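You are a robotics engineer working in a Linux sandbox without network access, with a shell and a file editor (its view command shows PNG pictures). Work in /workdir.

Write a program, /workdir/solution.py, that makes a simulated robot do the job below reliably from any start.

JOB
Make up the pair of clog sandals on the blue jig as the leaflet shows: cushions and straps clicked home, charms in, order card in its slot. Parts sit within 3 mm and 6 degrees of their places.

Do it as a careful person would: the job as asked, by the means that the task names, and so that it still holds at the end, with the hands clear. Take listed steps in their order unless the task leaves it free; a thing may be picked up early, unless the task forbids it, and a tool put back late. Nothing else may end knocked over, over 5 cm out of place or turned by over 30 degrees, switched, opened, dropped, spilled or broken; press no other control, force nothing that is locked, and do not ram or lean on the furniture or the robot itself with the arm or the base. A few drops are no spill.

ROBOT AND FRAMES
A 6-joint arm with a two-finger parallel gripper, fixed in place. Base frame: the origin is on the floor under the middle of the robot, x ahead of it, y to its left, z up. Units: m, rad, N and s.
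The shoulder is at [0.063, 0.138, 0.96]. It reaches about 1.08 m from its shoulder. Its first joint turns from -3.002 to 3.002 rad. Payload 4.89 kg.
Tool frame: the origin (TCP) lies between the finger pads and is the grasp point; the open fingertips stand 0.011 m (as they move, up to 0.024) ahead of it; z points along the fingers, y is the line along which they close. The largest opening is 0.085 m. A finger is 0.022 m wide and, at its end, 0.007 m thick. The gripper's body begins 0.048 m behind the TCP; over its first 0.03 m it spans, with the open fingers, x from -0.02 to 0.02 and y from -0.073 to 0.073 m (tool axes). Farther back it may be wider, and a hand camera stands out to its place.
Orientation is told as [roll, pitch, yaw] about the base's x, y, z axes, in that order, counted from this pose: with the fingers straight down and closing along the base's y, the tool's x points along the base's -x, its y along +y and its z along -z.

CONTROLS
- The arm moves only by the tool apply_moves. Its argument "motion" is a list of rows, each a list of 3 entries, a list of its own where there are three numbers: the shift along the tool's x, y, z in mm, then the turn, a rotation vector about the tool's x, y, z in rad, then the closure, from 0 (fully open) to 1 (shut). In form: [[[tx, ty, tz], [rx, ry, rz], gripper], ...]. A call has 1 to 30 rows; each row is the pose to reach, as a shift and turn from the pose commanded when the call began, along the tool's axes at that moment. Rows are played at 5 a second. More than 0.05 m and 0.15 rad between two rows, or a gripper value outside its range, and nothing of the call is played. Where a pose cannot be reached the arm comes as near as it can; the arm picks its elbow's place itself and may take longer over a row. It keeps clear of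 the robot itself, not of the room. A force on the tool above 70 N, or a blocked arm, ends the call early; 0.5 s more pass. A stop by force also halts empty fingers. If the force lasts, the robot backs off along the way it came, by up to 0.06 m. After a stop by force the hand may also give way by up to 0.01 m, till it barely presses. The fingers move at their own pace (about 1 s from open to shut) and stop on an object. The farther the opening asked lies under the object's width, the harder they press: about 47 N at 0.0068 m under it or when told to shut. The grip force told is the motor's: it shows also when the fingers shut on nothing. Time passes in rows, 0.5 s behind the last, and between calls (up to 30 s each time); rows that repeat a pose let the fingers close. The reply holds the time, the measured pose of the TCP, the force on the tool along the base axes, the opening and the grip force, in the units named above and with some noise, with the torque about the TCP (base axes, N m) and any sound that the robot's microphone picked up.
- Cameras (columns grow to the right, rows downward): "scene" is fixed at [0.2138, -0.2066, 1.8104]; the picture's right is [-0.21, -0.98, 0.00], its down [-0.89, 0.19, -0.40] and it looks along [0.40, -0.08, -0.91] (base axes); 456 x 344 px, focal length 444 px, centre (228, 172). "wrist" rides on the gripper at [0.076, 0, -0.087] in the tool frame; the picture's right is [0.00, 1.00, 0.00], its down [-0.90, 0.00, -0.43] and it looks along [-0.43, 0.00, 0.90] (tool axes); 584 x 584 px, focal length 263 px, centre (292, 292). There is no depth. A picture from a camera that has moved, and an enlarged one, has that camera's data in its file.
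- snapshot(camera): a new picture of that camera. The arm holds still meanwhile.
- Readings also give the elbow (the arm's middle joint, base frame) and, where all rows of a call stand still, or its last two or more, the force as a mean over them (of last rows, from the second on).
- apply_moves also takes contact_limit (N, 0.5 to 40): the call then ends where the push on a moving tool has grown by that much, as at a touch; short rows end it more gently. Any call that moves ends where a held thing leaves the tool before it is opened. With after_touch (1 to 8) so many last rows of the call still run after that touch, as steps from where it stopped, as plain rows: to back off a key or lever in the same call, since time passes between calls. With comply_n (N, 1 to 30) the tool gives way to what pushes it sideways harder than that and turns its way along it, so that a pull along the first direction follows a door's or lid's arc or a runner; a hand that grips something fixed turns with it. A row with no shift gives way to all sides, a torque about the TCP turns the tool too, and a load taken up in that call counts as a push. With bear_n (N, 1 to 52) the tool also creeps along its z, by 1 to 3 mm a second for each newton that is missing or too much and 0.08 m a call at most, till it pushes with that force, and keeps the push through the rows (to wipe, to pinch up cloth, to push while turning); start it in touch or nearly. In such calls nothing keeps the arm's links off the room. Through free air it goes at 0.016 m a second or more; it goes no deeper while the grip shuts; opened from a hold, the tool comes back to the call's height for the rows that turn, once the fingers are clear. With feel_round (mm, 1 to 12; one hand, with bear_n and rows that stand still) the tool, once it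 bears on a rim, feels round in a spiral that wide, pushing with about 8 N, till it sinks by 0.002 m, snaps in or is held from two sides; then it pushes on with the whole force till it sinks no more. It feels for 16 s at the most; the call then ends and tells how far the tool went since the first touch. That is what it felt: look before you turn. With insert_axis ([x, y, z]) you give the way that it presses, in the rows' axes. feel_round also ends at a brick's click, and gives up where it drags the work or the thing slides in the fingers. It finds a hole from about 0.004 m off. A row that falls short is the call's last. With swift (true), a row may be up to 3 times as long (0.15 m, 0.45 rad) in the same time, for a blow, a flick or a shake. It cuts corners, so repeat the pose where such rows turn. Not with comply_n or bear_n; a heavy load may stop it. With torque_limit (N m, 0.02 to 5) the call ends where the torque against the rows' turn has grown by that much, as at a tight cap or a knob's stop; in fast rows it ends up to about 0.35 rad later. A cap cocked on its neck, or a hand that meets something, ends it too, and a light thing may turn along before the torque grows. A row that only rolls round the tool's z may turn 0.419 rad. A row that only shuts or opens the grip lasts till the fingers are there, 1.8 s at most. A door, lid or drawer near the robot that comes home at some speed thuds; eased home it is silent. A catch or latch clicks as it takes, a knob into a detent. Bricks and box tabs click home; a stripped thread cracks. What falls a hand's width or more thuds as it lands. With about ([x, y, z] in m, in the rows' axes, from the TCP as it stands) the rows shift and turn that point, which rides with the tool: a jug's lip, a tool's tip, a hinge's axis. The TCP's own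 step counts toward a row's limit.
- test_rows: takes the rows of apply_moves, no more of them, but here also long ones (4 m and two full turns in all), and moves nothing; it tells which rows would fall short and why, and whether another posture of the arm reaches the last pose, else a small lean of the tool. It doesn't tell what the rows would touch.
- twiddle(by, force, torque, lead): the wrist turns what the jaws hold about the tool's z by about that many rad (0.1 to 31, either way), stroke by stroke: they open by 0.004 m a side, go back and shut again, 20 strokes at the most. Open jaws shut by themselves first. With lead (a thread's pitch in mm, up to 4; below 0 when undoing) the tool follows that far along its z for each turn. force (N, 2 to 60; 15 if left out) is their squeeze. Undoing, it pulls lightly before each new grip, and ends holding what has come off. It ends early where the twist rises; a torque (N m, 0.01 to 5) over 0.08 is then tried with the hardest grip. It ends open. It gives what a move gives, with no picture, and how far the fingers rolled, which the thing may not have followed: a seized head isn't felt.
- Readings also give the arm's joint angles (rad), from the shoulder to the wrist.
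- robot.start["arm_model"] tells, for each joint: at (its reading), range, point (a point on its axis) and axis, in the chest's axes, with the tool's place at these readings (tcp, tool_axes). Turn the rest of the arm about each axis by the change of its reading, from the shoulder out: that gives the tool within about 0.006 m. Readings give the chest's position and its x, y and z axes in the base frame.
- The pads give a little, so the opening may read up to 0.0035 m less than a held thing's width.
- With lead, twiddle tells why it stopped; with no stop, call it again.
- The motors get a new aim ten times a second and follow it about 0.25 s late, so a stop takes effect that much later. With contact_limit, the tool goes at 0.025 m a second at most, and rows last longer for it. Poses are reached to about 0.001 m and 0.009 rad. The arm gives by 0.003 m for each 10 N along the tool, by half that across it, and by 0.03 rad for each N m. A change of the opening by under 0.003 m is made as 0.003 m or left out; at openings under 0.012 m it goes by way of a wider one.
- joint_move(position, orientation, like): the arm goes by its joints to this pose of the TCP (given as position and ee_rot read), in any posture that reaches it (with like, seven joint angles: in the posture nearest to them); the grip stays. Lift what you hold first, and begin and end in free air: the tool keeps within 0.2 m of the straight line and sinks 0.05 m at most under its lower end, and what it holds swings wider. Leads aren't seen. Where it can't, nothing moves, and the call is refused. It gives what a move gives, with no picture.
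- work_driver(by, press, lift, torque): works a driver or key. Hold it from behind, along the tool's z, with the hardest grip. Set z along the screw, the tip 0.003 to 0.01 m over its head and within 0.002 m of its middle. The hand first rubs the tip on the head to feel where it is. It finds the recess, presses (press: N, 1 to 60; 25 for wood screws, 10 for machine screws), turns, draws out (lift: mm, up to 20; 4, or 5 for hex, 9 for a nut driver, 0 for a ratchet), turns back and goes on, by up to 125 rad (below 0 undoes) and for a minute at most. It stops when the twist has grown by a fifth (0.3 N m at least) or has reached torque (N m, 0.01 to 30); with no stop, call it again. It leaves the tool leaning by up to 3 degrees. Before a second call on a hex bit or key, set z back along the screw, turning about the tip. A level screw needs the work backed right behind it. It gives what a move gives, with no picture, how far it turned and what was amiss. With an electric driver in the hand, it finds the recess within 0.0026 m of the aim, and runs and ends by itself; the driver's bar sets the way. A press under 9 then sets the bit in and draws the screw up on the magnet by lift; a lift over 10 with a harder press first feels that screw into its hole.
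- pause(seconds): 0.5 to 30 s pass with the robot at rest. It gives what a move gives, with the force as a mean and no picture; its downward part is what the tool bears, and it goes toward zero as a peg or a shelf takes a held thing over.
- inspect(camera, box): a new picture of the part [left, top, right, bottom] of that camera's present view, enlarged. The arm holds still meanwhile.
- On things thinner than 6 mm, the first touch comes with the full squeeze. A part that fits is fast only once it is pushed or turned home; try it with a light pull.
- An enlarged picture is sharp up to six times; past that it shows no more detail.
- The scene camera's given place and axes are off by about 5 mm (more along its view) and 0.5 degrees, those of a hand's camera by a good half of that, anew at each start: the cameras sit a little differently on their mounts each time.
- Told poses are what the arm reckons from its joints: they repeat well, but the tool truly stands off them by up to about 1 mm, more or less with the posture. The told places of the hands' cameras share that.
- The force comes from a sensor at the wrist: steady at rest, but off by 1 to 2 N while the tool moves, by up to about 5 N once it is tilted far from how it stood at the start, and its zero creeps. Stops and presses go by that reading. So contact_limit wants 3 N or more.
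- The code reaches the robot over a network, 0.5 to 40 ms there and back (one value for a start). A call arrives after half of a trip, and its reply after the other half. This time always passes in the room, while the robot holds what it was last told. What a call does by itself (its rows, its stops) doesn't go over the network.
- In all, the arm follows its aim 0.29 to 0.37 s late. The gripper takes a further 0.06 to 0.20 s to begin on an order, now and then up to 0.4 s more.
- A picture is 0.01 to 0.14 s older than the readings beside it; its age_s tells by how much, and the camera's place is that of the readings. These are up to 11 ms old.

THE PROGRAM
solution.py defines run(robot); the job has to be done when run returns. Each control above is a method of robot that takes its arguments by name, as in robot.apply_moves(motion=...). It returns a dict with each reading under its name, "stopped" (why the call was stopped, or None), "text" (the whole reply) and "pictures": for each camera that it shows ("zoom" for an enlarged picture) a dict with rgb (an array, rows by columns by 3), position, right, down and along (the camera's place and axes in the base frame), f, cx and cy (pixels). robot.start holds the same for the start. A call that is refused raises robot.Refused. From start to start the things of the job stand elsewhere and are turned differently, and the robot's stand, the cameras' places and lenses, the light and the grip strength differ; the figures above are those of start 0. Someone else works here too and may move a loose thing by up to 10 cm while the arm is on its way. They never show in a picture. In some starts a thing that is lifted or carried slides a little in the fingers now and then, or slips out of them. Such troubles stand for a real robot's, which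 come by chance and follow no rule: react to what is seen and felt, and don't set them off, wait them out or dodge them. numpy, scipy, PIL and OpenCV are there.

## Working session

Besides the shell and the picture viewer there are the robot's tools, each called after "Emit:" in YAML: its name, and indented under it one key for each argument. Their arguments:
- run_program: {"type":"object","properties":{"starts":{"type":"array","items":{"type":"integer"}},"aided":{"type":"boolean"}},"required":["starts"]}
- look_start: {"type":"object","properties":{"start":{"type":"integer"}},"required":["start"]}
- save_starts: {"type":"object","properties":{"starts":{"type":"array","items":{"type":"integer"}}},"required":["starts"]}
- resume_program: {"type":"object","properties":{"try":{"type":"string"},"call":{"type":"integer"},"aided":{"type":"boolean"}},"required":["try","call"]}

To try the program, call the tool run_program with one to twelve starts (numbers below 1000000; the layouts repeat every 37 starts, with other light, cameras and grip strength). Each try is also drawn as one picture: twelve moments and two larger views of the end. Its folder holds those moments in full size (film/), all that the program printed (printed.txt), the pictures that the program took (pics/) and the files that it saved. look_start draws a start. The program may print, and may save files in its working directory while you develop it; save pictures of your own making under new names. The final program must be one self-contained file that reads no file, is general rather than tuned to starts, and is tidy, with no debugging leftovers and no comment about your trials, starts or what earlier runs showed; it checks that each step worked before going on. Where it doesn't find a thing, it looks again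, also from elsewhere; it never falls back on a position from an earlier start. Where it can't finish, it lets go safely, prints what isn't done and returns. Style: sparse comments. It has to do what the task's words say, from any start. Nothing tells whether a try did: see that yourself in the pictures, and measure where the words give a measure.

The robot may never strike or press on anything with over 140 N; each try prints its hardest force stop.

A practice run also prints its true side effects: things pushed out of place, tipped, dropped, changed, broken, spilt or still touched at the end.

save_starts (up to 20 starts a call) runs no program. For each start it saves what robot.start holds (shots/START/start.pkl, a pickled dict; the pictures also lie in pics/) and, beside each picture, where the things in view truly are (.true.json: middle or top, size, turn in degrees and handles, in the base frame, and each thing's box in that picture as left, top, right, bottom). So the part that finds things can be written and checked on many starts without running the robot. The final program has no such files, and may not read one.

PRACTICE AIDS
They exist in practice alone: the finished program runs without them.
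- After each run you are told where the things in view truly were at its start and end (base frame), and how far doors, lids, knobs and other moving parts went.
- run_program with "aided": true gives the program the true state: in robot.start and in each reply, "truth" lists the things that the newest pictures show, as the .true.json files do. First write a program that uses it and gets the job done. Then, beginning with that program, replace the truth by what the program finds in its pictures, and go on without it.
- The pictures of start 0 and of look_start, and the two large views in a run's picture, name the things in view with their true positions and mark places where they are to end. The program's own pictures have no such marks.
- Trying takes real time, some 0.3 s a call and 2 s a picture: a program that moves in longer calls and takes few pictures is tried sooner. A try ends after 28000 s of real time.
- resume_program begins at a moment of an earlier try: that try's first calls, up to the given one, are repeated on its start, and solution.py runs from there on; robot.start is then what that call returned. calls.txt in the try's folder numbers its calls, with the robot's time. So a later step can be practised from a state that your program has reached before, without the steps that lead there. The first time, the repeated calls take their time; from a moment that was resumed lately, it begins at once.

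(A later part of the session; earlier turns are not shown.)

```bash
cd /workdir; ls; ls dev runs; wc -l dev/*.py; ls runs/011_start3
```

```text
dev
pics
runs
shots
solution.py
start0
tmp
dev:
arm.py
base.py
build.py
data.py
dbg.py
ex1.py
ex2.py
geom.py
job.py
mfit.py
models.py
parts.py
plan.py
scene.py
survey.py
vision.py

runs:
002_start1
003_start0
004_start0
005_start0
006_start0
007_start0
008_start0
009_start13
009_start2
010_start0
010_start1
010_start2
010_start3
010_start4
010_start5
010_start6
010_start7
010_start8
010_start9
011_start3
  169 dev/arm.py
   35 dev/base.py
   15 dev/build.py
   13 dev/data.py
   56 dev/dbg.py
   23 dev/ex1.py
   31 dev/ex2.py
  261 dev/geom.py
  357 dev/job.py
   61 dev/mfit.py
  124 dev/models.py
   56 dev/parts.py
  179 dev/plan.py
  334 dev/scene.py
  101 dev/survey.py
   74 dev/vision.py
 1889 total
calls.txt
film
film.png
log.txt
pics
printed.txt
shots.pkl
solution.py
text.txt
```

```bash
cd /workdir; cat dev/job.py
```

```text
from survey import *

CHARM_TURNS = range(0, 360, 45)
HOME = pose([0, 0, 260], DOWNWARD)


class Trouble(Exception):
    """A try at a step went wrong; the step can be begun again."""


class Step:
    """One part to fit: its seat on an earlier step's part (or the jig), and how it goes in."""

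    def __init__(self, name, kind, base, seat, entry, slack, turns=(0,), press=None):
        self.name, self.kind, self.base, self.seat = name, kind, base, pose(seat)
        self.entry, self.slack, self.turns, self.press = entry, slack, turns, press
        self.thing = None

    def place(self):
        return (self.base.thing.T if self.base else np.eye(4)) @ self.seat

    def places(self):
        return [self.place() @ spin(EZ, a) for a in self.turns]


def leaflet_steps():
    rounds = []
    for side, word, sole_kind in ((1, 'left', LEFT_SOLE), (-1, 'right', RIGHT_SOLE)):
        tip = Step(f'{word} heel tip', TIP, None, (POCKET_X, side * POCKET_Y, JIG_TOP), 4, 2)
        heel = Step(f'{word} heel', HEEL, tip, (0, 0, 8), 37, 6)
        sole = Step(f'{word} sole', sole_kind, tip, (0, 0, 0), 21, 0)
        cushion = Step(f'{word} cushion', CUSHION, tip, (0, 0, 40), 5, 1.5, (0, 180), 9)
        toe = Step(f'{word} toe strap', TOE_STRAP, sole, (TOE_SLOTS[0], -side * TOE_SLOTS[1], 13), 9, 4, (0, 180), 39.4)
        instep = Step(f'{word} instep strap', INSTEP_STRAP, sole, (INSTEP_SLOTS[0], -side * INSTEP_SLOTS[1], 13), 9, 4, (0, 180), 49.4)
        daisies = [Step(f'{word} daisy', DAISY, toe, (0, y, 31.4), 8, 4, CHARM_TURNS, 19.5) for y in (13.5, -13.5)]
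        stud = Step(f'{word} stud', STUD, instep, (0, 0, 41.4), 8, 4, CHARM_TURNS, 21.1)
        rounds.append([[tip], [heel], [sole], [cushion], [toe], [instep], daisies, [stud]])
    return [step for left, right in zip(*rounds) for step in left + right] + [Step('order card', CARD, None, (CARD_X, 0, 18), 11, 6)]


class Job:
    def __init__(self, robot):
        self.hand, self.scene = Hand(robot), Scene()
        self.space = None
        STATE['job'] = self  #dbg

    def map_room(self, without=None):
        self.space = Space(self.scene, self.hand.arm, [thing for thing in self.scene.loose if thing is not without])

    def raised(self, T, height):
        T = pose(np.r_[T[:2, 3], max(T[2, 3], height)], T[:3, :3])
        inward = unit((self.hand.arm.shoulder - T[:3, 3]) * [1, 1, 0])
        for _ in range(15):
            if self.hand.arm.links(T)[0]:
                break
            T = pose(8 * inward) @ T
        return T

    def route(self, A, B, widths, load):
        hand = self.hand
        for height in range(0, 421, 20):
            up, over = self.raised(A, height), self.raised(B, height)
            middle = hand.sweep(up, over)
            if self.space.path_clear([up] + middle, widths, load, 8):
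                rise = hand.line(up, start=A) if np.linalg.norm(offset(A, up)) > 1 else []
                fall = hand.line(B, start=over) if np.linalg.norm(offset(B, over)) > 1 else []
                return rise + middle + fall
        return None

    def travel(self, T, width=None, load=None):
        """Go to T through free air, as low as is safe."""
        hand = self.hand
        widths = (hand.width, hand.width if width is None else width)
        path = self.route(hand.aim, T, widths, load)
        if path is None:
            home = hand.arm.with_roll(HOME[:3, 3], -EZ, hand.arm.roll(hand.aim) / 2 + hand.arm.roll(T) / 2)
            legs = self.route(hand.aim, home, widths, load), self.route(home, T, widths, load)
            if None in legs:
                raise Trouble('no way there')
            path = legs[0] + legs[1]
        stopped = hand.play(path + [T], width)
        if stopped:
            raise Trouble(stopped)

    def gaze(self, point, radius, distance, slants, earlier=(), must=None, hidden_by=None):
        """A picture of that spot from a free place, as far round as may be from the earlier ones."""
        hand, poses, sights = self.hand, [], []
        for off in np.radians(slants):
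            for around in np.radians(np.arange(0, 360, 30) if off else [0]):
                axis = turn(EZ * around) @ EY
                sight = turn(axis * off) @ -EZ
                for share in (0.35, 0.7, 1.0) if off else (0,):
                    for yaw in np.radians(np.arange(0, 360, 30)):
                        R = turn(axis * off * share) @ turn(EZ * yaw) @ DOWNWARD
                        poses.append(pose(point - distance * sight - R @ hand.mount[:3, 3], R))
                        sights.append((*sight, off))
        poses, sights = np.array(poses), np.array(sights)
        cameras = poses @ hand.mount
        q = np.einsum('ni,nij->nj', sights[:, :3], cameras[:, :3, :3])
        across, down = np.degrees(np.arctan2(q[:, 0], q[:, 2])), np.degrees(np.arctan2(q[:, 1], q[:, 2]))
        half = np.degrees(np.arctan((must or radius) / distance))
        cost = np.abs(down + 17) / 40 + np.abs(across) / 40 + np.abs(sights[:, 3] - np.radians(slants[0])) * 5
        cost += 0.5 * np.maximum(np.maximum(down + half - 8, half - down - 47), np.maximum(np.abs(across) + half - 47, 0))
        cost += np.abs(hand.arm.roll(poses) - hand.arm.roll(hand.aim)) / 3 + np.linalg.norm(poses[:, :3, 3] - hand.aim[:3, 3], axis=1) / 600
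        for view in earlier:
            apart = np.degrees(np.arccos(np.clip(sights[:, :3] @ unit(point - view.T[:3, 3]), -1, 1)))
            cost += np.maximum(65 - apart, 0) / 12
        if hidden_by is not None:
            rays = point - sights[:, None, :3] * np.arange(3, 120, 3)[:, None]
            cost += 3 * (rays[..., 2] < height_at(hidden_by, rays)).any(1)
        cost[self.space.clearance(poses, 0, FULL_OPEN, 20) <= 20] = np.inf
        if np.isinf(cost.min()):
            raise Trouble('no place to look from')
        self.travel(poses[cost.argmin()], FULL_OPEN)
        return self.scene.weigh(hand.look(point + np.r_[level(circle(radius, n=8), 0), [EZ * min(radius, 45)]], 3))

    def prepare(self):
        hand, scene = self.hand, self.scene
        jig = find_jig(hand)
        hand.set_frame(jig)
        jig, misfit = calibrate(hand)
        hand.set_frame(jig)
        log('jig', inv(hand.base), misfit, 'mount', inv(MOUNT) @ hand.mount)  #dbg
        views = []
        for T in (pose([76, 0, 290], DOWNWARD), pose([0, 0, 300], turn(-EY * 0.8) @ DOWNWARD)):
            hand.play(hand.sweep(hand.aim, T) + [T])
            views.append(hand.look())
        scene.fix(LEAFLET, find_leaflet(views[1]))
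        scene.learn_light(views[:1])
        self.map_room()
        self.survey((1, -1))

    def survey(self, sides):
        scene, views = self.scene, []
        for side in sides:
            for x, y in ((-90, 240), (-90, 410), (120, 410), (120, 240))[::side]:
                views.append(self.gaze(np.array([x, side * y, 0.0]), 200, 390, (0, 10, 20, 30, 40), must=150))
        scene.search(views)
        keep('survey', views, scene.loose)  #dbg
        log('missing', [(k.name, scene.missing(k)) for k in KINDS if scene.missing(k)])  #dbg
        self.map_room()

    def examine(self, thing):
        """Look closely at a part and what lies round it. Returns the part as it lies now, or None."""
        scene, kind, views = self.scene, thing.kind, []
        self.map_room(thing)
        hidden_by = self.space.heights
        self.map_room()
        distance, slants = (330, (20, 30, 40)) if kind.large else (165, (45, 35, 25)) if kind.small else (195, (33, 43, 23))
        for _ in range(3 if kind.small else 2):
            views.append(self.gaze(thing.middle, kind.size / 2 + (15 if kind.large else 28), distance, slants, views, kind.size / 2, hidden_by))
        scene.loose.remove(thing)
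        found = scene.settle(kind, thing.T, views)
        if kind.small or found.score < SURE:
            for view in views[:2]:
                other = scene.identify(kind, view, view.project(thing.middle), 8 * view.scale(thing.middle), views)
                found = max(found, other, key=lambda t: t.score)
        keep('examine', views, [found])  #dbg
        log('examined', kind.name, found.T, 'tilt', angle(found.T[:3, 2], EZ), 'moved', found.middle - thing.middle)  #dbg
        if found.score < LIKELY:
            scene.search(views)
            return None
        scene.loose.append(found)
        return found

    def stages(self, kind, T):
        """Free places on the board, with the part turned as it might be set down there."""
        spots = []
        free = cv2.distanceTransform(np.uint8(np.abs(self.space.heights) < 0.5), cv2.DIST_L2, 3)
        near_top = cv2.distanceTransform(np.uint8(self.space.heights < 0.5), cv2.DIST_L2, 3)
        room = np.minimum(np.minimum(near_top, 75), free + 75 - kind.size / 2 - 8) * (free > kind.size / 2 + 5)
        x, y = np.indices(room.shape) + MAP_CORNER[:, None, None]
        score = room - 0.03 * np.hypot(x - self.hand.arm.shoulder[0], y - self.hand.arm.shoulder[1])
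        score[room <= 0] = -np.inf
        for _ in range(3):
            i = np.unravel_index(score.argmax(), score.shape)
            if np.isfinite(score[i]):
                spots.append(np.array([x[i], y[i], 0]))
                score[np.hypot(x - x[i], y - y[i]) < 90] = -np.inf
        tilt = angle(T[:3, 2], EZ)
        if kind.small:
            ups = charm_ups(*[a for a in (45, 65, 82) if a < tilt - 20 or a == 45]) + ([T[2, :3]] if tilt > 60 else [])
            ups = np.array(ups) @ turn(EZ * np.arctan2(T[2, 1], T[2, 0])).T if tilt < 170 else np.array(ups)
        else:
            ups = [EZ] + [R[2] for R in kind.stances(T[:3, :3]) if R[2, 2] < 0.9]
        for up in ups:
            places = []
            for spot in spots:
                for yaw in range(0, 360, 30):
                    R = turn(EZ * np.radians(yaw)) @ tipped(np.eye(3), up)
                    places.append(self.scene.rest(kind, pose(spot - R @ kind.middle, R)))
            yield places

    def plan(self, step, thing):
        self.map_room(thing)
        kind = thing.kind
        costs, gaps = pick_costs(self.space, kind, thing.T)
        plan = best_place(self.space, kind, costs, gaps, step.places(), step.slack)
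        if plan is None and np.isfinite(costs).any():
            for places in self.stages(kind, thing.T):
                plan = best_place(self.space, kind, costs, gaps, places, 1.0, True)
                if plan:
                    break
        if plan:
            log('plan', 'staged' if plan.staged else 'direct', 'cost', plan.cost, 'w', plan.width, 'gap', plan.gap, 'short', plan.short, 'slants', slant(thing.T @ plan.grip), slant(plan.place @ plan.grip), 'G', plan.grip, 'place', plan.place)  #dbg
        return plan

    def steady(self, T):
        """Bring the tool truly to T; the joints move in small jumps."""
        hand = self.hand
        for _ in range(4):
            miss = offset(hand.T, T)
            if np.linalg.norm(miss[:2]) < 0.3 and abs(miss[2]) < 0.6:
                break
            hand.play([nudge(hand.aim, miss * [0.8, 0.8, 0.8, 0, 0, 0])] * 2)
        log('   steady', offset(hand.T, T)[:3], offset(hand.T, T)[3:] * 57.3)  #dbg

    def pick(self, thing, plan):
        hand, scene, kind = self.hand, self.scene, thing.kind
        opened = opening_for(plan.width, plan.gap)
        self.map_room()
        self.travel(backed(thing.T @ plan.grip, BACK_OFF), opened)
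        view = scene.weigh(hand.look(thing.points(), 8))
        others = scene.neighbours(kind, thing.T)
        T = refine(kind.shape, thing.T, [view], (2.5, 1.5, 1), np.array([0.8, 0.8, 0.3, 0.01, 0.01, 0.03]), others=others).T
        score = scene.judge(kind, T, [view], others)
        keep('hover', [view], [Thing(kind, T, score)])  #dbg
        log('hover change', offset(thing.T, T)[:3], offset(thing.T, T)[3:] * 57.3)  #dbg
        if score < 0.3:
            raise Trouble('the part has moved')
        thing.T = T
        grasp = T @ plan.grip
        hand.move(backed(grasp, 22), 15)
        stopped = hand.play(hand.line(grasp, 5) + [grasp], contact_limit=6)
        if stopped:
            hand.move(backed(hand.aim, BACK_OFF))
            raise Trouble('the fingers met something: ' + stopped)
        self.steady(grasp)
        hand.grip(max(plan.width - 9, 0))
        hand.rest()
        log('gripped', hand.width, 'of', plan.width, 'force', hand.reply['grasp_force'], hand.force)  #dbg
        if not -5 < hand.width - plan.width < 2.5 or hand.reply['grasp_force'] < 5:
            hand.grip(opened)
            hand.move(backed(hand.aim, BACK_OFF))
            raise Trouble('the fingers did not find the part')
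        held = inv(hand.T) @ T
        held[1, 3] = inv(plan.grip)[1, 3]
        scene.loose.remove(thing)
        self.map_room()
        stopped = hand.move(pose(25 * EZ) @ hand.aim, 8)
        if stopped:
            raise Trouble(stopped)
        return held

    def in_hand(self, kind, held, view):
        """The part's pose in the tool's frame, from a picture."""
        T = view.tool @ held
        R = view.tool[:3, :3]
        fit = refine(kind.shape, T, [view], (3, 2, 1.2, 0.8, 0.5), np.array([1, 1, 1, 0.04, 0.04, 0.04]), 400)
        found = inv(view.tool) @ fit.T
        log('in hand change', offset(held, found)[:3], offset(held, found)[3:] * 57.3, fit.score)  #dbg
        keep('in hand', [view], [Thing(kind, fit.T, fit.score)])  #dbg
        return found

    def refit(self, thing, views, spread=(1, 1, 0.2, 0.003, 0.003, 0.03), hiding=()):
        others = self.scene.neighbours(thing.kind, thing.T) + list(hiding)
        fit = refine(thing.kind.shape, thing.T, views, (2.5, 1.5, 1, 0.6), np.array(spread), 500, others)
        log('refit', thing.kind.name, offset(thing.T, fit.T)[:3], offset(thing.T, fit.T)[3:] * 57.3, fit.score, '->', fit.T)  #dbg
        thing.T, thing.score = fit.T, fit.score
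        keep('refit', views, [thing])  #dbg

    def heard(self):
        text = self.hand.reply['text']
        return 'click' in text

    def insert(self, step, plan, held):
        hand, scene, kind = self.hand, self.scene, step.kind
        turned = inv(step.place()) @ plan.place
        load = apply(held, kind.dust)
        above = pose((step.entry + 22) * EZ) @ plan.place @ inv(held)
        self.travel(above, load=load)
        views = [hand.look(apply(hand.T @ held, kind.shape.vertices), 4)]
        held = self.in_hand(kind, held, scene.weigh(views[0]))
        if step.base:
            base = step.base.thing
            view = hand.look(base.points(), 4)
            self.refit(base, [view], hiding=[(kind.shape, view.tool @ held)])
        place = step.place() @ turned
        seated = place @ inv(held)
        near = pose((step.entry + 3) * EZ) @ seated
        hand.play(hand.line(near, 8) + [near])
        self.steady(near)
        zero = hand.force
        down = pose((step.entry + 4.5 - plan.short) * -EZ) @ hand.aim
        stopped = hand.move(down, 2, contact_limit=6)
        log('descent', stopped, 'left', offset(seated, hand.T)[:3], 'force', hand.force - zero, 'click', self.heard())  #dbg
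        if step.press:
            for i in range(8):
                if self.heard():
                    break
                stopped = hand.move(pose(-2 * EZ) @ hand.aim, 1)
                log('  push', stopped, 'left', offset(seated, hand.T)[:3], 'force', hand.force - zero, 'click', self.heard())  #dbg
                if (hand.force - zero)[2] > 48:
                    break
            hand.move(pose(EZ * max(0, (hand.force - zero)[2] * 0.28)) @ hand.aim, 2)
        hand.grip(opening_for(plan.width, 3))
        hand.move(pose(40 * EZ) @ hand.aim, 12)
        step.thing = Thing(kind, place)
        view = hand.look(step.thing.points(), 8)
        self.refit(step.thing, [view], (1, 1, 1, 0.01, 0.01, 0.03))
        scene.fit_in(step.thing)
        self.map_room()

    def set_down(self, kind, plan, held):
        hand = self.hand
        self.travel(pose(25 * EZ) @ plan.place @ inv(held), load=apply(held, kind.dust))
        held = self.in_hand(kind, held, self.scene.weigh(hand.look(apply(hand.T @ held, kind.shape.vertices), 4)))
        down = plan.place @ inv(held)
        hand.move(pose(6 * EZ) @ down, 8)
        stopped = hand.move(pose(-EZ) @ down, 2, contact_limit=3)
        log('set down', stopped, offset(down, hand.T)[:3])  #dbg
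        hand.grip(opening_for(plan.width, 3))
        hand.move(backed(hand.aim, BACK_OFF), 10)
        self.scene.loose.append(Thing(kind, plan.place))
        self.map_room()

    def do(self, step):
        for attempt in range(5):
            log('==', step.name, attempt)  #dbg
            try:
                things = [thing for thing in self.scene.loose if thing.kind is step.kind]
                if not things:
                    self.survey((1, -1))
                    continue
                thing = self.examine(min(things, key=lambda t: np.linalg.norm(t.middle - step.place()[:3, 3])))
                plan = thing and self.plan(step, thing)
                if not plan:
                    continue
                held = self.pick(thing, plan)
                if plan.staged:
                    self.set_down(step.kind, plan, held)
                    continue
                self.insert(step, plan, held)
                return True
            except Trouble as trouble:
                log('TROUBLE', trouble)  #dbg
        return False


def run(robot):
    job = Job(robot)
    job.prepare()
    for step in leaflet_steps():
        if not job.do(step):
            print('Not done:', step.name)
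            break
    job.travel(HOME)
```

```bash
cd /workdir; cat dev/arm.py dev/plan.py
```

```text
from scene import *

DOWNWARD = np.diag([-1.0, 1.0, -1.0])
MOUNT = pose([76.32, 0, -86.75], np.array([[0, 1, 0], [-0.90259, 0, -0.43051], [-0.43051, 0, 0.90259]]).T)
FULL_OPEN = 85.2
ROLL_LIMIT = 2.98


def finger_reach(width):
    """How far the fingertips stand ahead of the TCP at that opening."""
    return np.interp(width, [0, 10, 21, 32, 42, 53, 64, 75, 85.2], [24, 24.3, 24.1, 23.6, 22.6, 20.8, 18.2, 15, 11.2])


def pads_shape(width):
    bend = np.radians(np.linspace(0, 90, 5))
    corner = np.c_[6.3 + 4.7 * np.cos(bend), 4.7 * np.sin(bend) - 4.7]
    x, z = np.r_[[(11, -37.4)], corner, corner[::-1] * [-1, 1], [(-11, -37.4)]].T
    shape = Shape()
    for side in (-1, 1):
        shape.loft([np.c_[x, np.full(len(x), side * (width / 2 + t)), z + finger_reach(width)] for t in (0, 6.55)], BLACK)
    return shape.done()


def linkage_shape(width):
    """The rest of the gripper, roughly, as far as it can hide things from the wrist camera."""
    shape, h, tip = Shape(), width / 2, finger_reach(width)
    for s in (-1, 1):
        shape.box(-8.5, 8.5, s * (h + 6.7), s * (h + 15), tip - 45, tip - 9)
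        shape.box(-14, 14, s * (h + 1.5), s * (h + 34), tip - 75, tip - 37.6)
        shape.loft([level(rectangle(-20.5, 20.5, s * y - 8.5, s * y + 8.5), z) for y, z in ((13, -80), (h + 8, tip - 38))])
    return shape.box(-32, 32, -40, 40, -84, -64).done()


def picture_pose(picture):
    axes = np.array([picture['right'], picture['down'], picture['along']], float).T
    return pose(np.array(picture['position']) * 1000, Rotation.from_matrix(axes).as_matrix())


class Kinematics:
    """The arm in its elbow-up posture. All functions take poses in the work frame, one or many."""

    UPPER, FORE, SIDE, WRIST, HAND = 425.0, 392.0, 134.0, 100.0, 242.0

    def __init__(self, start):
        self.shoulder = (np.array(start['chest position']) + start['arm_model']['point'][0]) * 1000

    def frame(self, tcp, z):
        centre = tcp - self.HAND * z
        d = centre - self.shoulder
        span = np.maximum(np.hypot(d[..., 0], d[..., 1]), self.SIDE + 1)
        swing = np.arctan2(d[..., 1], d[..., 0]) - np.arcsin(self.SIDE / span)
        left = np.stack([-np.sin(swing), np.cos(swing), 0 * swing], -1)
        return centre, left, unit(np.cross(left, z))

    def roll(self, T):
        back = self.frame(T[..., :3, 3], T[..., :3, 2])[2]
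        return np.arctan2(-(back * T[..., :3, 1]).sum(-1), (back * T[..., :3, 0]).sum(-1))

    def with_roll(self, tcp, z, roll):
        z = unit(z)
        x = turn(z * roll) @ self.frame(tcp, z)[2]
        return pose(tcp, np.c_[x, np.cross(z, x), z])

    def links(self, T):
        """Whether the pose is in reach, and points along the wrist and forearm."""
        z = T[..., :3, 2]
        centre, left, back = self.frame(T[..., :3, 3], z)
        knuckle = centre + self.WRIST * back
        wrist = knuckle - self.SIDE * left
        span = np.linalg.norm(wrist - self.shoulder, axis=-1, keepdims=True)
        ahead = (wrist - self.shoulder) / span
        along = (span ** 2 + self.UPPER ** 2 - self.FORE ** 2) / (2 * span)
        elbow = self.shoulder + ahead * along + np.cross(ahead, left) * np.sqrt(np.maximum(self.UPPER ** 2 - along ** 2, 0))
        ok = (span[..., 0] < self.UPPER + self.FORE - 5) & (span[..., 0] > 250) & (np.abs(self.roll(T)) < ROLL_LIMIT)
        ok &= np.abs((left * z).sum(-1)) < 0.93
        points = [centre + 70 * z, centre, centre - 20 * back, knuckle, knuckle + 25 * back, wrist, wrist - 20 * left]
        return ok, np.stack(points + [wrist + k * (elbow - wrist) for k in (0.2, 0.4)], -2)


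class Hand:
    """Moves the tool and takes pictures. Poses are in millimetres, in the work frame."""

    def __init__(self, robot):
        self.robot, self.arm = robot, Kinematics(robot.start)
        self.base, self.mount, self.told_error = np.eye(4), MOUNT, np.zeros(6)
        self.asked = FULL_OPEN
        self.read(robot.start)
        self.aim = self.T

    def set_frame(self, T):
        """Make T, given in the present work frame, the new work frame."""
        self.base, self.T, self.aim = (inv(T) @ A for A in (self.base, self.T, self.aim))
        self.arm.shoulder = apply(inv(T), self.arm.shoulder)
        self.told_error = (self.told_error.reshape(2, 3) @ T[:3, :3]).ravel()

    def read(self, reply):
        self.reply = reply
        R = Rotation.from_euler('xyz', reply['ee_rot']).as_matrix() @ DOWNWARD
        self.T = self.base @ pose(np.array(reply['position']) * 1000, R)
        self.force = self.base[:3, :3] @ reply.get('mean force', reply['ft_force'])
        self.width = reply['grip_width'] * 1000
        return reply

    def play(self, poses, width=None, **options):
        """Run through the poses. Returns why the robot stopped early, or None."""
        self.asked = self.asked if width is None else width
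        closure = float(np.clip(1 - self.asked / FULL_OPEN, 0, 1))
        for i in range(0, len(poses), 30):
            chunk, back = poses[i:i + 30], inv(self.aim)
            rows = [[(back @ T)[:3, 3].tolist(), rotvec(back @ T).tolist(), closure] for T in chunk]
            reply = self.read(self.robot.apply_moves(motion=rows, **options))
            astray = np.linalg.norm(self.T[:3, 3] - chunk[-1][:3, 3]) > 25
            if reply['stopped'] or astray or 'bear_n' in options:
                self.aim = self.T
                return reply['stopped'] or ('fell short' if astray else None)
            self.aim = chunk[-1]
        return None

    def line(self, T, step=35.0, start=None):
        start = self.aim if start is None else start
        change = offset(start, T)
        n = int(max(1, np.ceil(np.linalg.norm(change[:3]) / step), np.ceil(np.linalg.norm(change[3:]) / 0.12)))
        return [nudge(start, change * (i + 1) / n) for i in range(n)]

    def sweep(self, A, B, step=40.0):
        """Poses from A to B that keep the last joint within its range."""
        roll_a, roll_b = self.arm.roll(A), self.arm.roll(B)
        turned = abs(roll_b - roll_a) + np.radians(angle(A[:3, 2], B[:3, 2]))
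        n = int(max(1, np.ceil(np.linalg.norm(B[:3, 3] - A[:3, 3]) / step), np.ceil(turned / 0.13)))
        while True:
            path = [self.arm.with_roll(*(a + (b - a) * i / n for a, b in ((A[:3, 3], B[:3, 3]), (A[:3, 2], B[:3, 2]), (roll_a, roll_b))))
                    for i in range(n + 1)]
            if all(np.linalg.norm(offset(P, Q)[3:]) < 0.145 for P, Q in zip(path, path[1:])):
                return path[1:]
            n += 1 + n // 8

    def move(self, T, step=35.0, **options):
        return self.play(self.line(T, step), **options)

    def grip(self, width):
        return self.play([self.aim] * 2, width)

    def rest(self, seconds=0.5):
        return self.read(self.robot.pause(seconds=seconds))

    def camera(self):
        return self.T @ self.mount

    def look(self, points=None, margin=0.0):
        """A wrist picture, enlarged to the given points with that margin in millimetres."""
        if points is None:
            picture = self.robot.snapshot(camera='wrist')['pictures']['wrist']
        else:
            first = self.robot.start['pictures']['wrist']
            size = first['rgb'].shape[0]
            q = apply(inv(self.camera()), np.reshape(points, (-1, 3)))
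            depth = np.maximum(q[:, 2:], 20)
            pixels, pad = q[:, :2] / depth * first['f'] + [first['cx'], first['cy']], margin * first['f'] / depth
            low, high = np.clip((pixels - pad).min(0), 0, size), np.clip((pixels + pad).max(0), 0, size)
            side = int(np.clip((high - low).max(), size / 6 + 1, size))
            left, top = np.clip((low + high - side) / 2, 0, size - side).astype(int).tolist()
            picture = self.robot.inspect(camera='wrist', box=[left, top, left + side, top + side])['pictures']['zoom']
        told = self.base @ picture_pose(picture) @ inv(MOUNT)
        tool = nudge(told, -self.told_error)
        view = View(picture, tool @ self.mount)
        view.tool, view.told_error = tool, offset(self.T, told)
        view.width = self.width  #dbg
        view.blockers = [(pads_shape(self.width), tool), (linkage_shape(self.width), tool)]
        return view
from arm import *
from functools import cache


def lattice(xs, ys, zs):
    return np.stack(np.meshgrid(xs, ys, zs), -1).reshape(-1, 3).astype(float)


def patch(x=(0, 0), y=(0, 0), z=(0, 0)):
    return lattice(*(np.linspace(a, b, int(np.clip(b - a + 1, 1, 12))) for a, b in (x, y, z)))


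def pinches(kind):
    """Where a part can be held: closing line, width, the faces that the pads can touch, and a cost."""
    if kind is TIP:
        return [(EX, 30, patch(z=(12, 43)), 0), (EY, 54.8, patch(x=(6, 26), z=(0, 8)), 0.6)]
    if kind is HEEL:
        return [(EY, 54.8, patch(x=(4, 26), z=(0, 16)), 0), (EX, 58.5, patch(y=(-6, 6), z=(0, 16)), 0.4),
                (EZ, 16, patch((-20, 22), (-18, 18), (8, 8)), 1)]
    if kind.large:
        side = 1 if kind is LEFT_SOLE else -1
        return [(unit([-0.06 * side, 1, 0]), 56.5, patch((56, 76), (4.5 * side,) * 2, (15, 30)), 0)]
    if kind is CUSHION:
        return [(EY, 41.8, patch(x=(-7, 7), z=(0, 7)), 0), (EX, 50.4, patch(y=(-4, 4), z=(0, 7)), 0.4),
                (EZ, 9, patch((-20, 20), (-16, 16), (4.5, 4.5)), 1)]
    if kind in (TOE_STRAP, INSTEP_STRAP):
        half, top, bulge = (15, 39.4, 26.7) if kind is TOE_STRAP else (12, 49.4, 33.5)
        return [(EX, 2 * half, patch(y=(-10, 10), z=(top - 3, top)), 0), (EY, 82, patch((-half, half), z=(bulge,) * 2), 0.6),
                (EZ, 3, patch((-half, half), (-10, 10), (top - 1.5,) * 2), 1)]
    if kind.small:
        width, top = (21.6, 15) if kind is DAISY else (18, 16)
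        return [(turn(EZ * a) @ EY, width, patch(z=(8, top)), 0) for a in np.arange(8) * np.pi / 8]
    return [(EX, 1.6, patch(y=(-10, 10), z=(24, 45)), 0)]


class Grips:
    """All the ways of holding a kind of part: tool poses in the part's frame, with widths and costs."""

    def __init__(self, kind):
        poses, widths, costs = [], [], []
        for axis, width, faces, cost in pinches(kind):
            tip, centre, found = finger_reach(width), faces.mean(0), []
            first = EZ if abs(axis[2]) < 0.5 else EX
            shifts = lattice([-8, -4, 0, 4, 8], [0], np.arange(-12, 20, 1.5))
            for a in np.radians(np.arange(0, 360, 7.5)):
                z = turn(axis * a) @ first
                R = np.c_[np.cross(axis, z), axis, z]
                touch, body = ((p - centre) @ R - shifts[:, None] for p in (faces, kind.dust))
                inset = np.stack([6.3 - np.abs(touch[..., 0]), -4.7 - touch[..., 2]])
                depth = 4.7 + np.maximum(inset.min(0), 0) - np.linalg.norm(np.minimum(inset, 0), axis=0)
                cover = np.clip(np.minimum(depth, touch[..., 2] + 34) / 3, 0, 1).mean(1)
                x, y, ahead = np.abs(body[..., 0]), np.abs(body[..., 1]), body[..., 2]
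                struck = (y > width / 2 + 1.8) & (x < 12) & (ahead < 1.5) & (y < width / 2 + 22)
                struck |= (ahead < -35) & (x < 22) & (y > width / 2 + 1.8) | (ahead + tip < -44) & (x < 45)
                for shift, share in zip(shifts[~struck.any(1)], cover[~struck.any(1)]):
                    found.append((pose(centre + R @ (shift - tip * EZ), R), share, abs(shift[0]) / 40 + max(shift[2] - 10, 0) / 60))
            best = max(share for _, share, _ in found)
            for G, share, extra in found:
                if share > 0.3 * best:
                    poses += [G, G @ spin(EZ, 180)]
                    widths += [width] * 2
                    costs += [cost + extra + 2 * (1 - share / best) ** 2] * 2
        self.poses, self.widths, self.costs = np.array(poses), np.array(widths), np.array(costs)


grips_of = cache(Grips)


@cache
def hand_points(shut, opened):
    """Points on the fingertips over their stroke, on the rest of the gripper with its camera, and on the wrist."""
    tips, body = [], []
    outline = [(-11, -18), (-11, -14), (-11, -10), (-11, -7), (-11, -4.7), (-9.6, -1.4), (-6.3, 0), (-2.1, 0)]
    outline = np.r_[outline, np.multiply(outline, [-1, 1])]
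    for width in {shut, opened}:
        h, tip = width / 2, finger_reach(width)
        for y in (h + 0.5, h + 3.3, h + 6.55):
            tips += [np.c_[outline[:, 0], np.full(len(outline), s * y), outline[:, 1] + tip] for s in (-1, 1)]
        tips.append(lattice([-8.5, -4, 0, 4, 8.5], [-h - 15, -h - 11, h + 11, h + 15], [tip - 12]))
    for ys, xs, z in (([h + 3, h + 12], [-10, 10], tip - 27), (h + np.array([3, 13, 23, 32]), [-16, 0, 16], tip - 40),
                      (np.linspace(5, 62 + 0.26 * h, 7), [-20, 0, 20], -52), (np.linspace(5, 62 + 0.26 * h, 7), [-20, 20], -66)):
        body.append(lattice(xs, np.r_[ys, np.negative(ys)], [z]))
    body += [level(circle(44, n=20), z) for z in (-80, -95, -110, -130)]
    body.append(lattice(np.linspace(52, 113, 6), [-21, -7, 7, 21], [-74, -100, -135]))
    wrist = [level(circle(48, n=10), z) for z in (-150, -180, -210)]
    return [np.concatenate(points) for points in (tips, body, wrist)]


class Space:
    """The room that the arm has, as height maps widened for the fingertips, the gripper and the wrist."""

    def __init__(self, scene, arm, things):
        self.arm, heights = arm, np.maximum(scene.ground, -120)
        for thing in things:
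            stamp(heights, thing.kind.shape, thing.T)
        self.heights = heights
        self.maps = [cv2.dilate(heights, cv2.getStructuringElement(cv2.MORPH_ELLIPSE, (5, 5))),
                     cv2.dilate(heights, np.ones((15, 15))) + 3, cv2.dilate(heights, np.ones((37, 37))) + 6]
        self.roomy = cv2.dilate(heights, cv2.getStructuringElement(cv2.MORPH_ELLIPSE, (11, 11)))

    def over(self, heights, poses, points):
        spots = points @ poses[:, :3, :3].transpose(0, 2, 1) + poses[:, None, :3, 3]
        return (spots[..., 2] - height_at(heights, spots)).min(1)

    def clearance(self, poses, shut, opened, least=-np.inf):
        """How far each tool pose could sink before anything touches; -inf where it is out of reach."""
        ok, links = self.arm.links(poses)
        gap = np.where(ok, (links[..., 2] - 52 - height_at(self.maps[2], links)).min(1), -np.inf)
        for heights, points in zip(self.maps, hand_points(round(shut), round(opened))):
            live = np.nonzero(gap > least)[0]
            gap[live] = np.minimum(gap[live], self.over(heights, poses[live], points))
        return gap

    def path_clear(self, path, widths, load, margin):
        poses = np.array(path)
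        poses = np.concatenate([poses, (poses[1:] * 2 + poses[:-1]) / 3, (poses[1:] + poses[:-1] * 2) / 3])
        if self.clearance(poses, *widths).min() < margin:
            return False
        points = hand_points(*map(round, widths))[0]
        return self.over(self.maps[1], poses, points if load is None else np.r_[points, load]).min() >= margin


def opening_for(width, gap):
    return np.minimum(width + 2 * gap, FULL_OPEN)


def backed(poses, distance):
    return poses @ pose(-distance * EZ)


def slant(poses):
    return np.degrees(np.arccos(np.clip(-poses[..., 2, 2], -1, 1)))


BACK_OFF, STEEPEST = 45.0, 72.0


class Plan:
    def __init__(self, grip, width, gap, place, cost, staged=False):
        self.grip, self.width, self.gap, self.place, self.cost, self.staged = grip, width, gap, place, cost, staged


def pick_costs(space, kind, T):
    """For every grip, the cost of taking the part at T with it (inf where it can't) and the gap beside each finger."""
    grips = grips_of(kind)
    poses = T @ grips.poses
    costs, gaps = np.full(len(poses), np.inf), np.zeros(len(poses))
    usable = (slant(poses) < STEEPEST) & (np.abs(poses[:, 2, 1]) < 0.55)
    for width in np.unique(grips.widths):
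        for gap, extra in ((6, 0), (3, 0.5)):
            i = np.nonzero(usable & (grips.widths == width) & np.isinf(costs))[0]
            opened = opening_for(width, gap)
            for back in (0, 12, BACK_OFF):
                i = i[space.clearance(backed(poses[i], back), opened if back else width, opened, 1) > 1.2]
            i = i[space.arm.links(pose(25 * EZ) @ poses[i])[0]]
            snug = space.over(space.roomy, poses[i], hand_points(round(width), round(opened))[0])
            costs[i] = grips.costs[i] + extra + 0.6 * np.clip(1 - snug / 2.5, 0, 1) + (slant(poses[i]) / 60) ** 2 + 4 * poses[i, 2, 1] ** 2
            gaps[i] = gap
    return costs, gaps


def best_place(space, kind, costs, gaps, places, slack, staged=False):
    """The cheapest of those grips that can also bring the part to one of the places, or to within slack over it."""
    grips, best = grips_of(kind), None
    for place in places:
        i = np.nonzero(costs < (best.cost if best else np.inf))[0]
        i = i[slant(place @ grips.poses[i]) < STEEPEST]
        for width in np.unique(grips.widths[i]):
            k = i[grips.widths[i] == width]
            poses = place @ grips.poses[k]
            short = np.maximum(1.2 - space.clearance(poses, width, opening_for(width, 3), -slack), 0)
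            total = costs[k] + (slant(poses) / 50) ** 2 + 0.35 * np.minimum(short, 9) + 8 * poses[:, 2, 1] ** 2
            total += 0.3 * np.maximum(np.abs(space.arm.roll(poses)) - 2.5, 0) / 0.5
            total[(short > slack) | ~space.arm.links(pose(70 * EZ) @ poses)[0]] = np.inf
            j = total.argmin()
            if total[j] < (best.cost if best else np.inf):
                best = Plan(grips.poses[k[j]], width, gaps[k[j]], place, total[j], staged)
                best.short = short[j]
    return best
```

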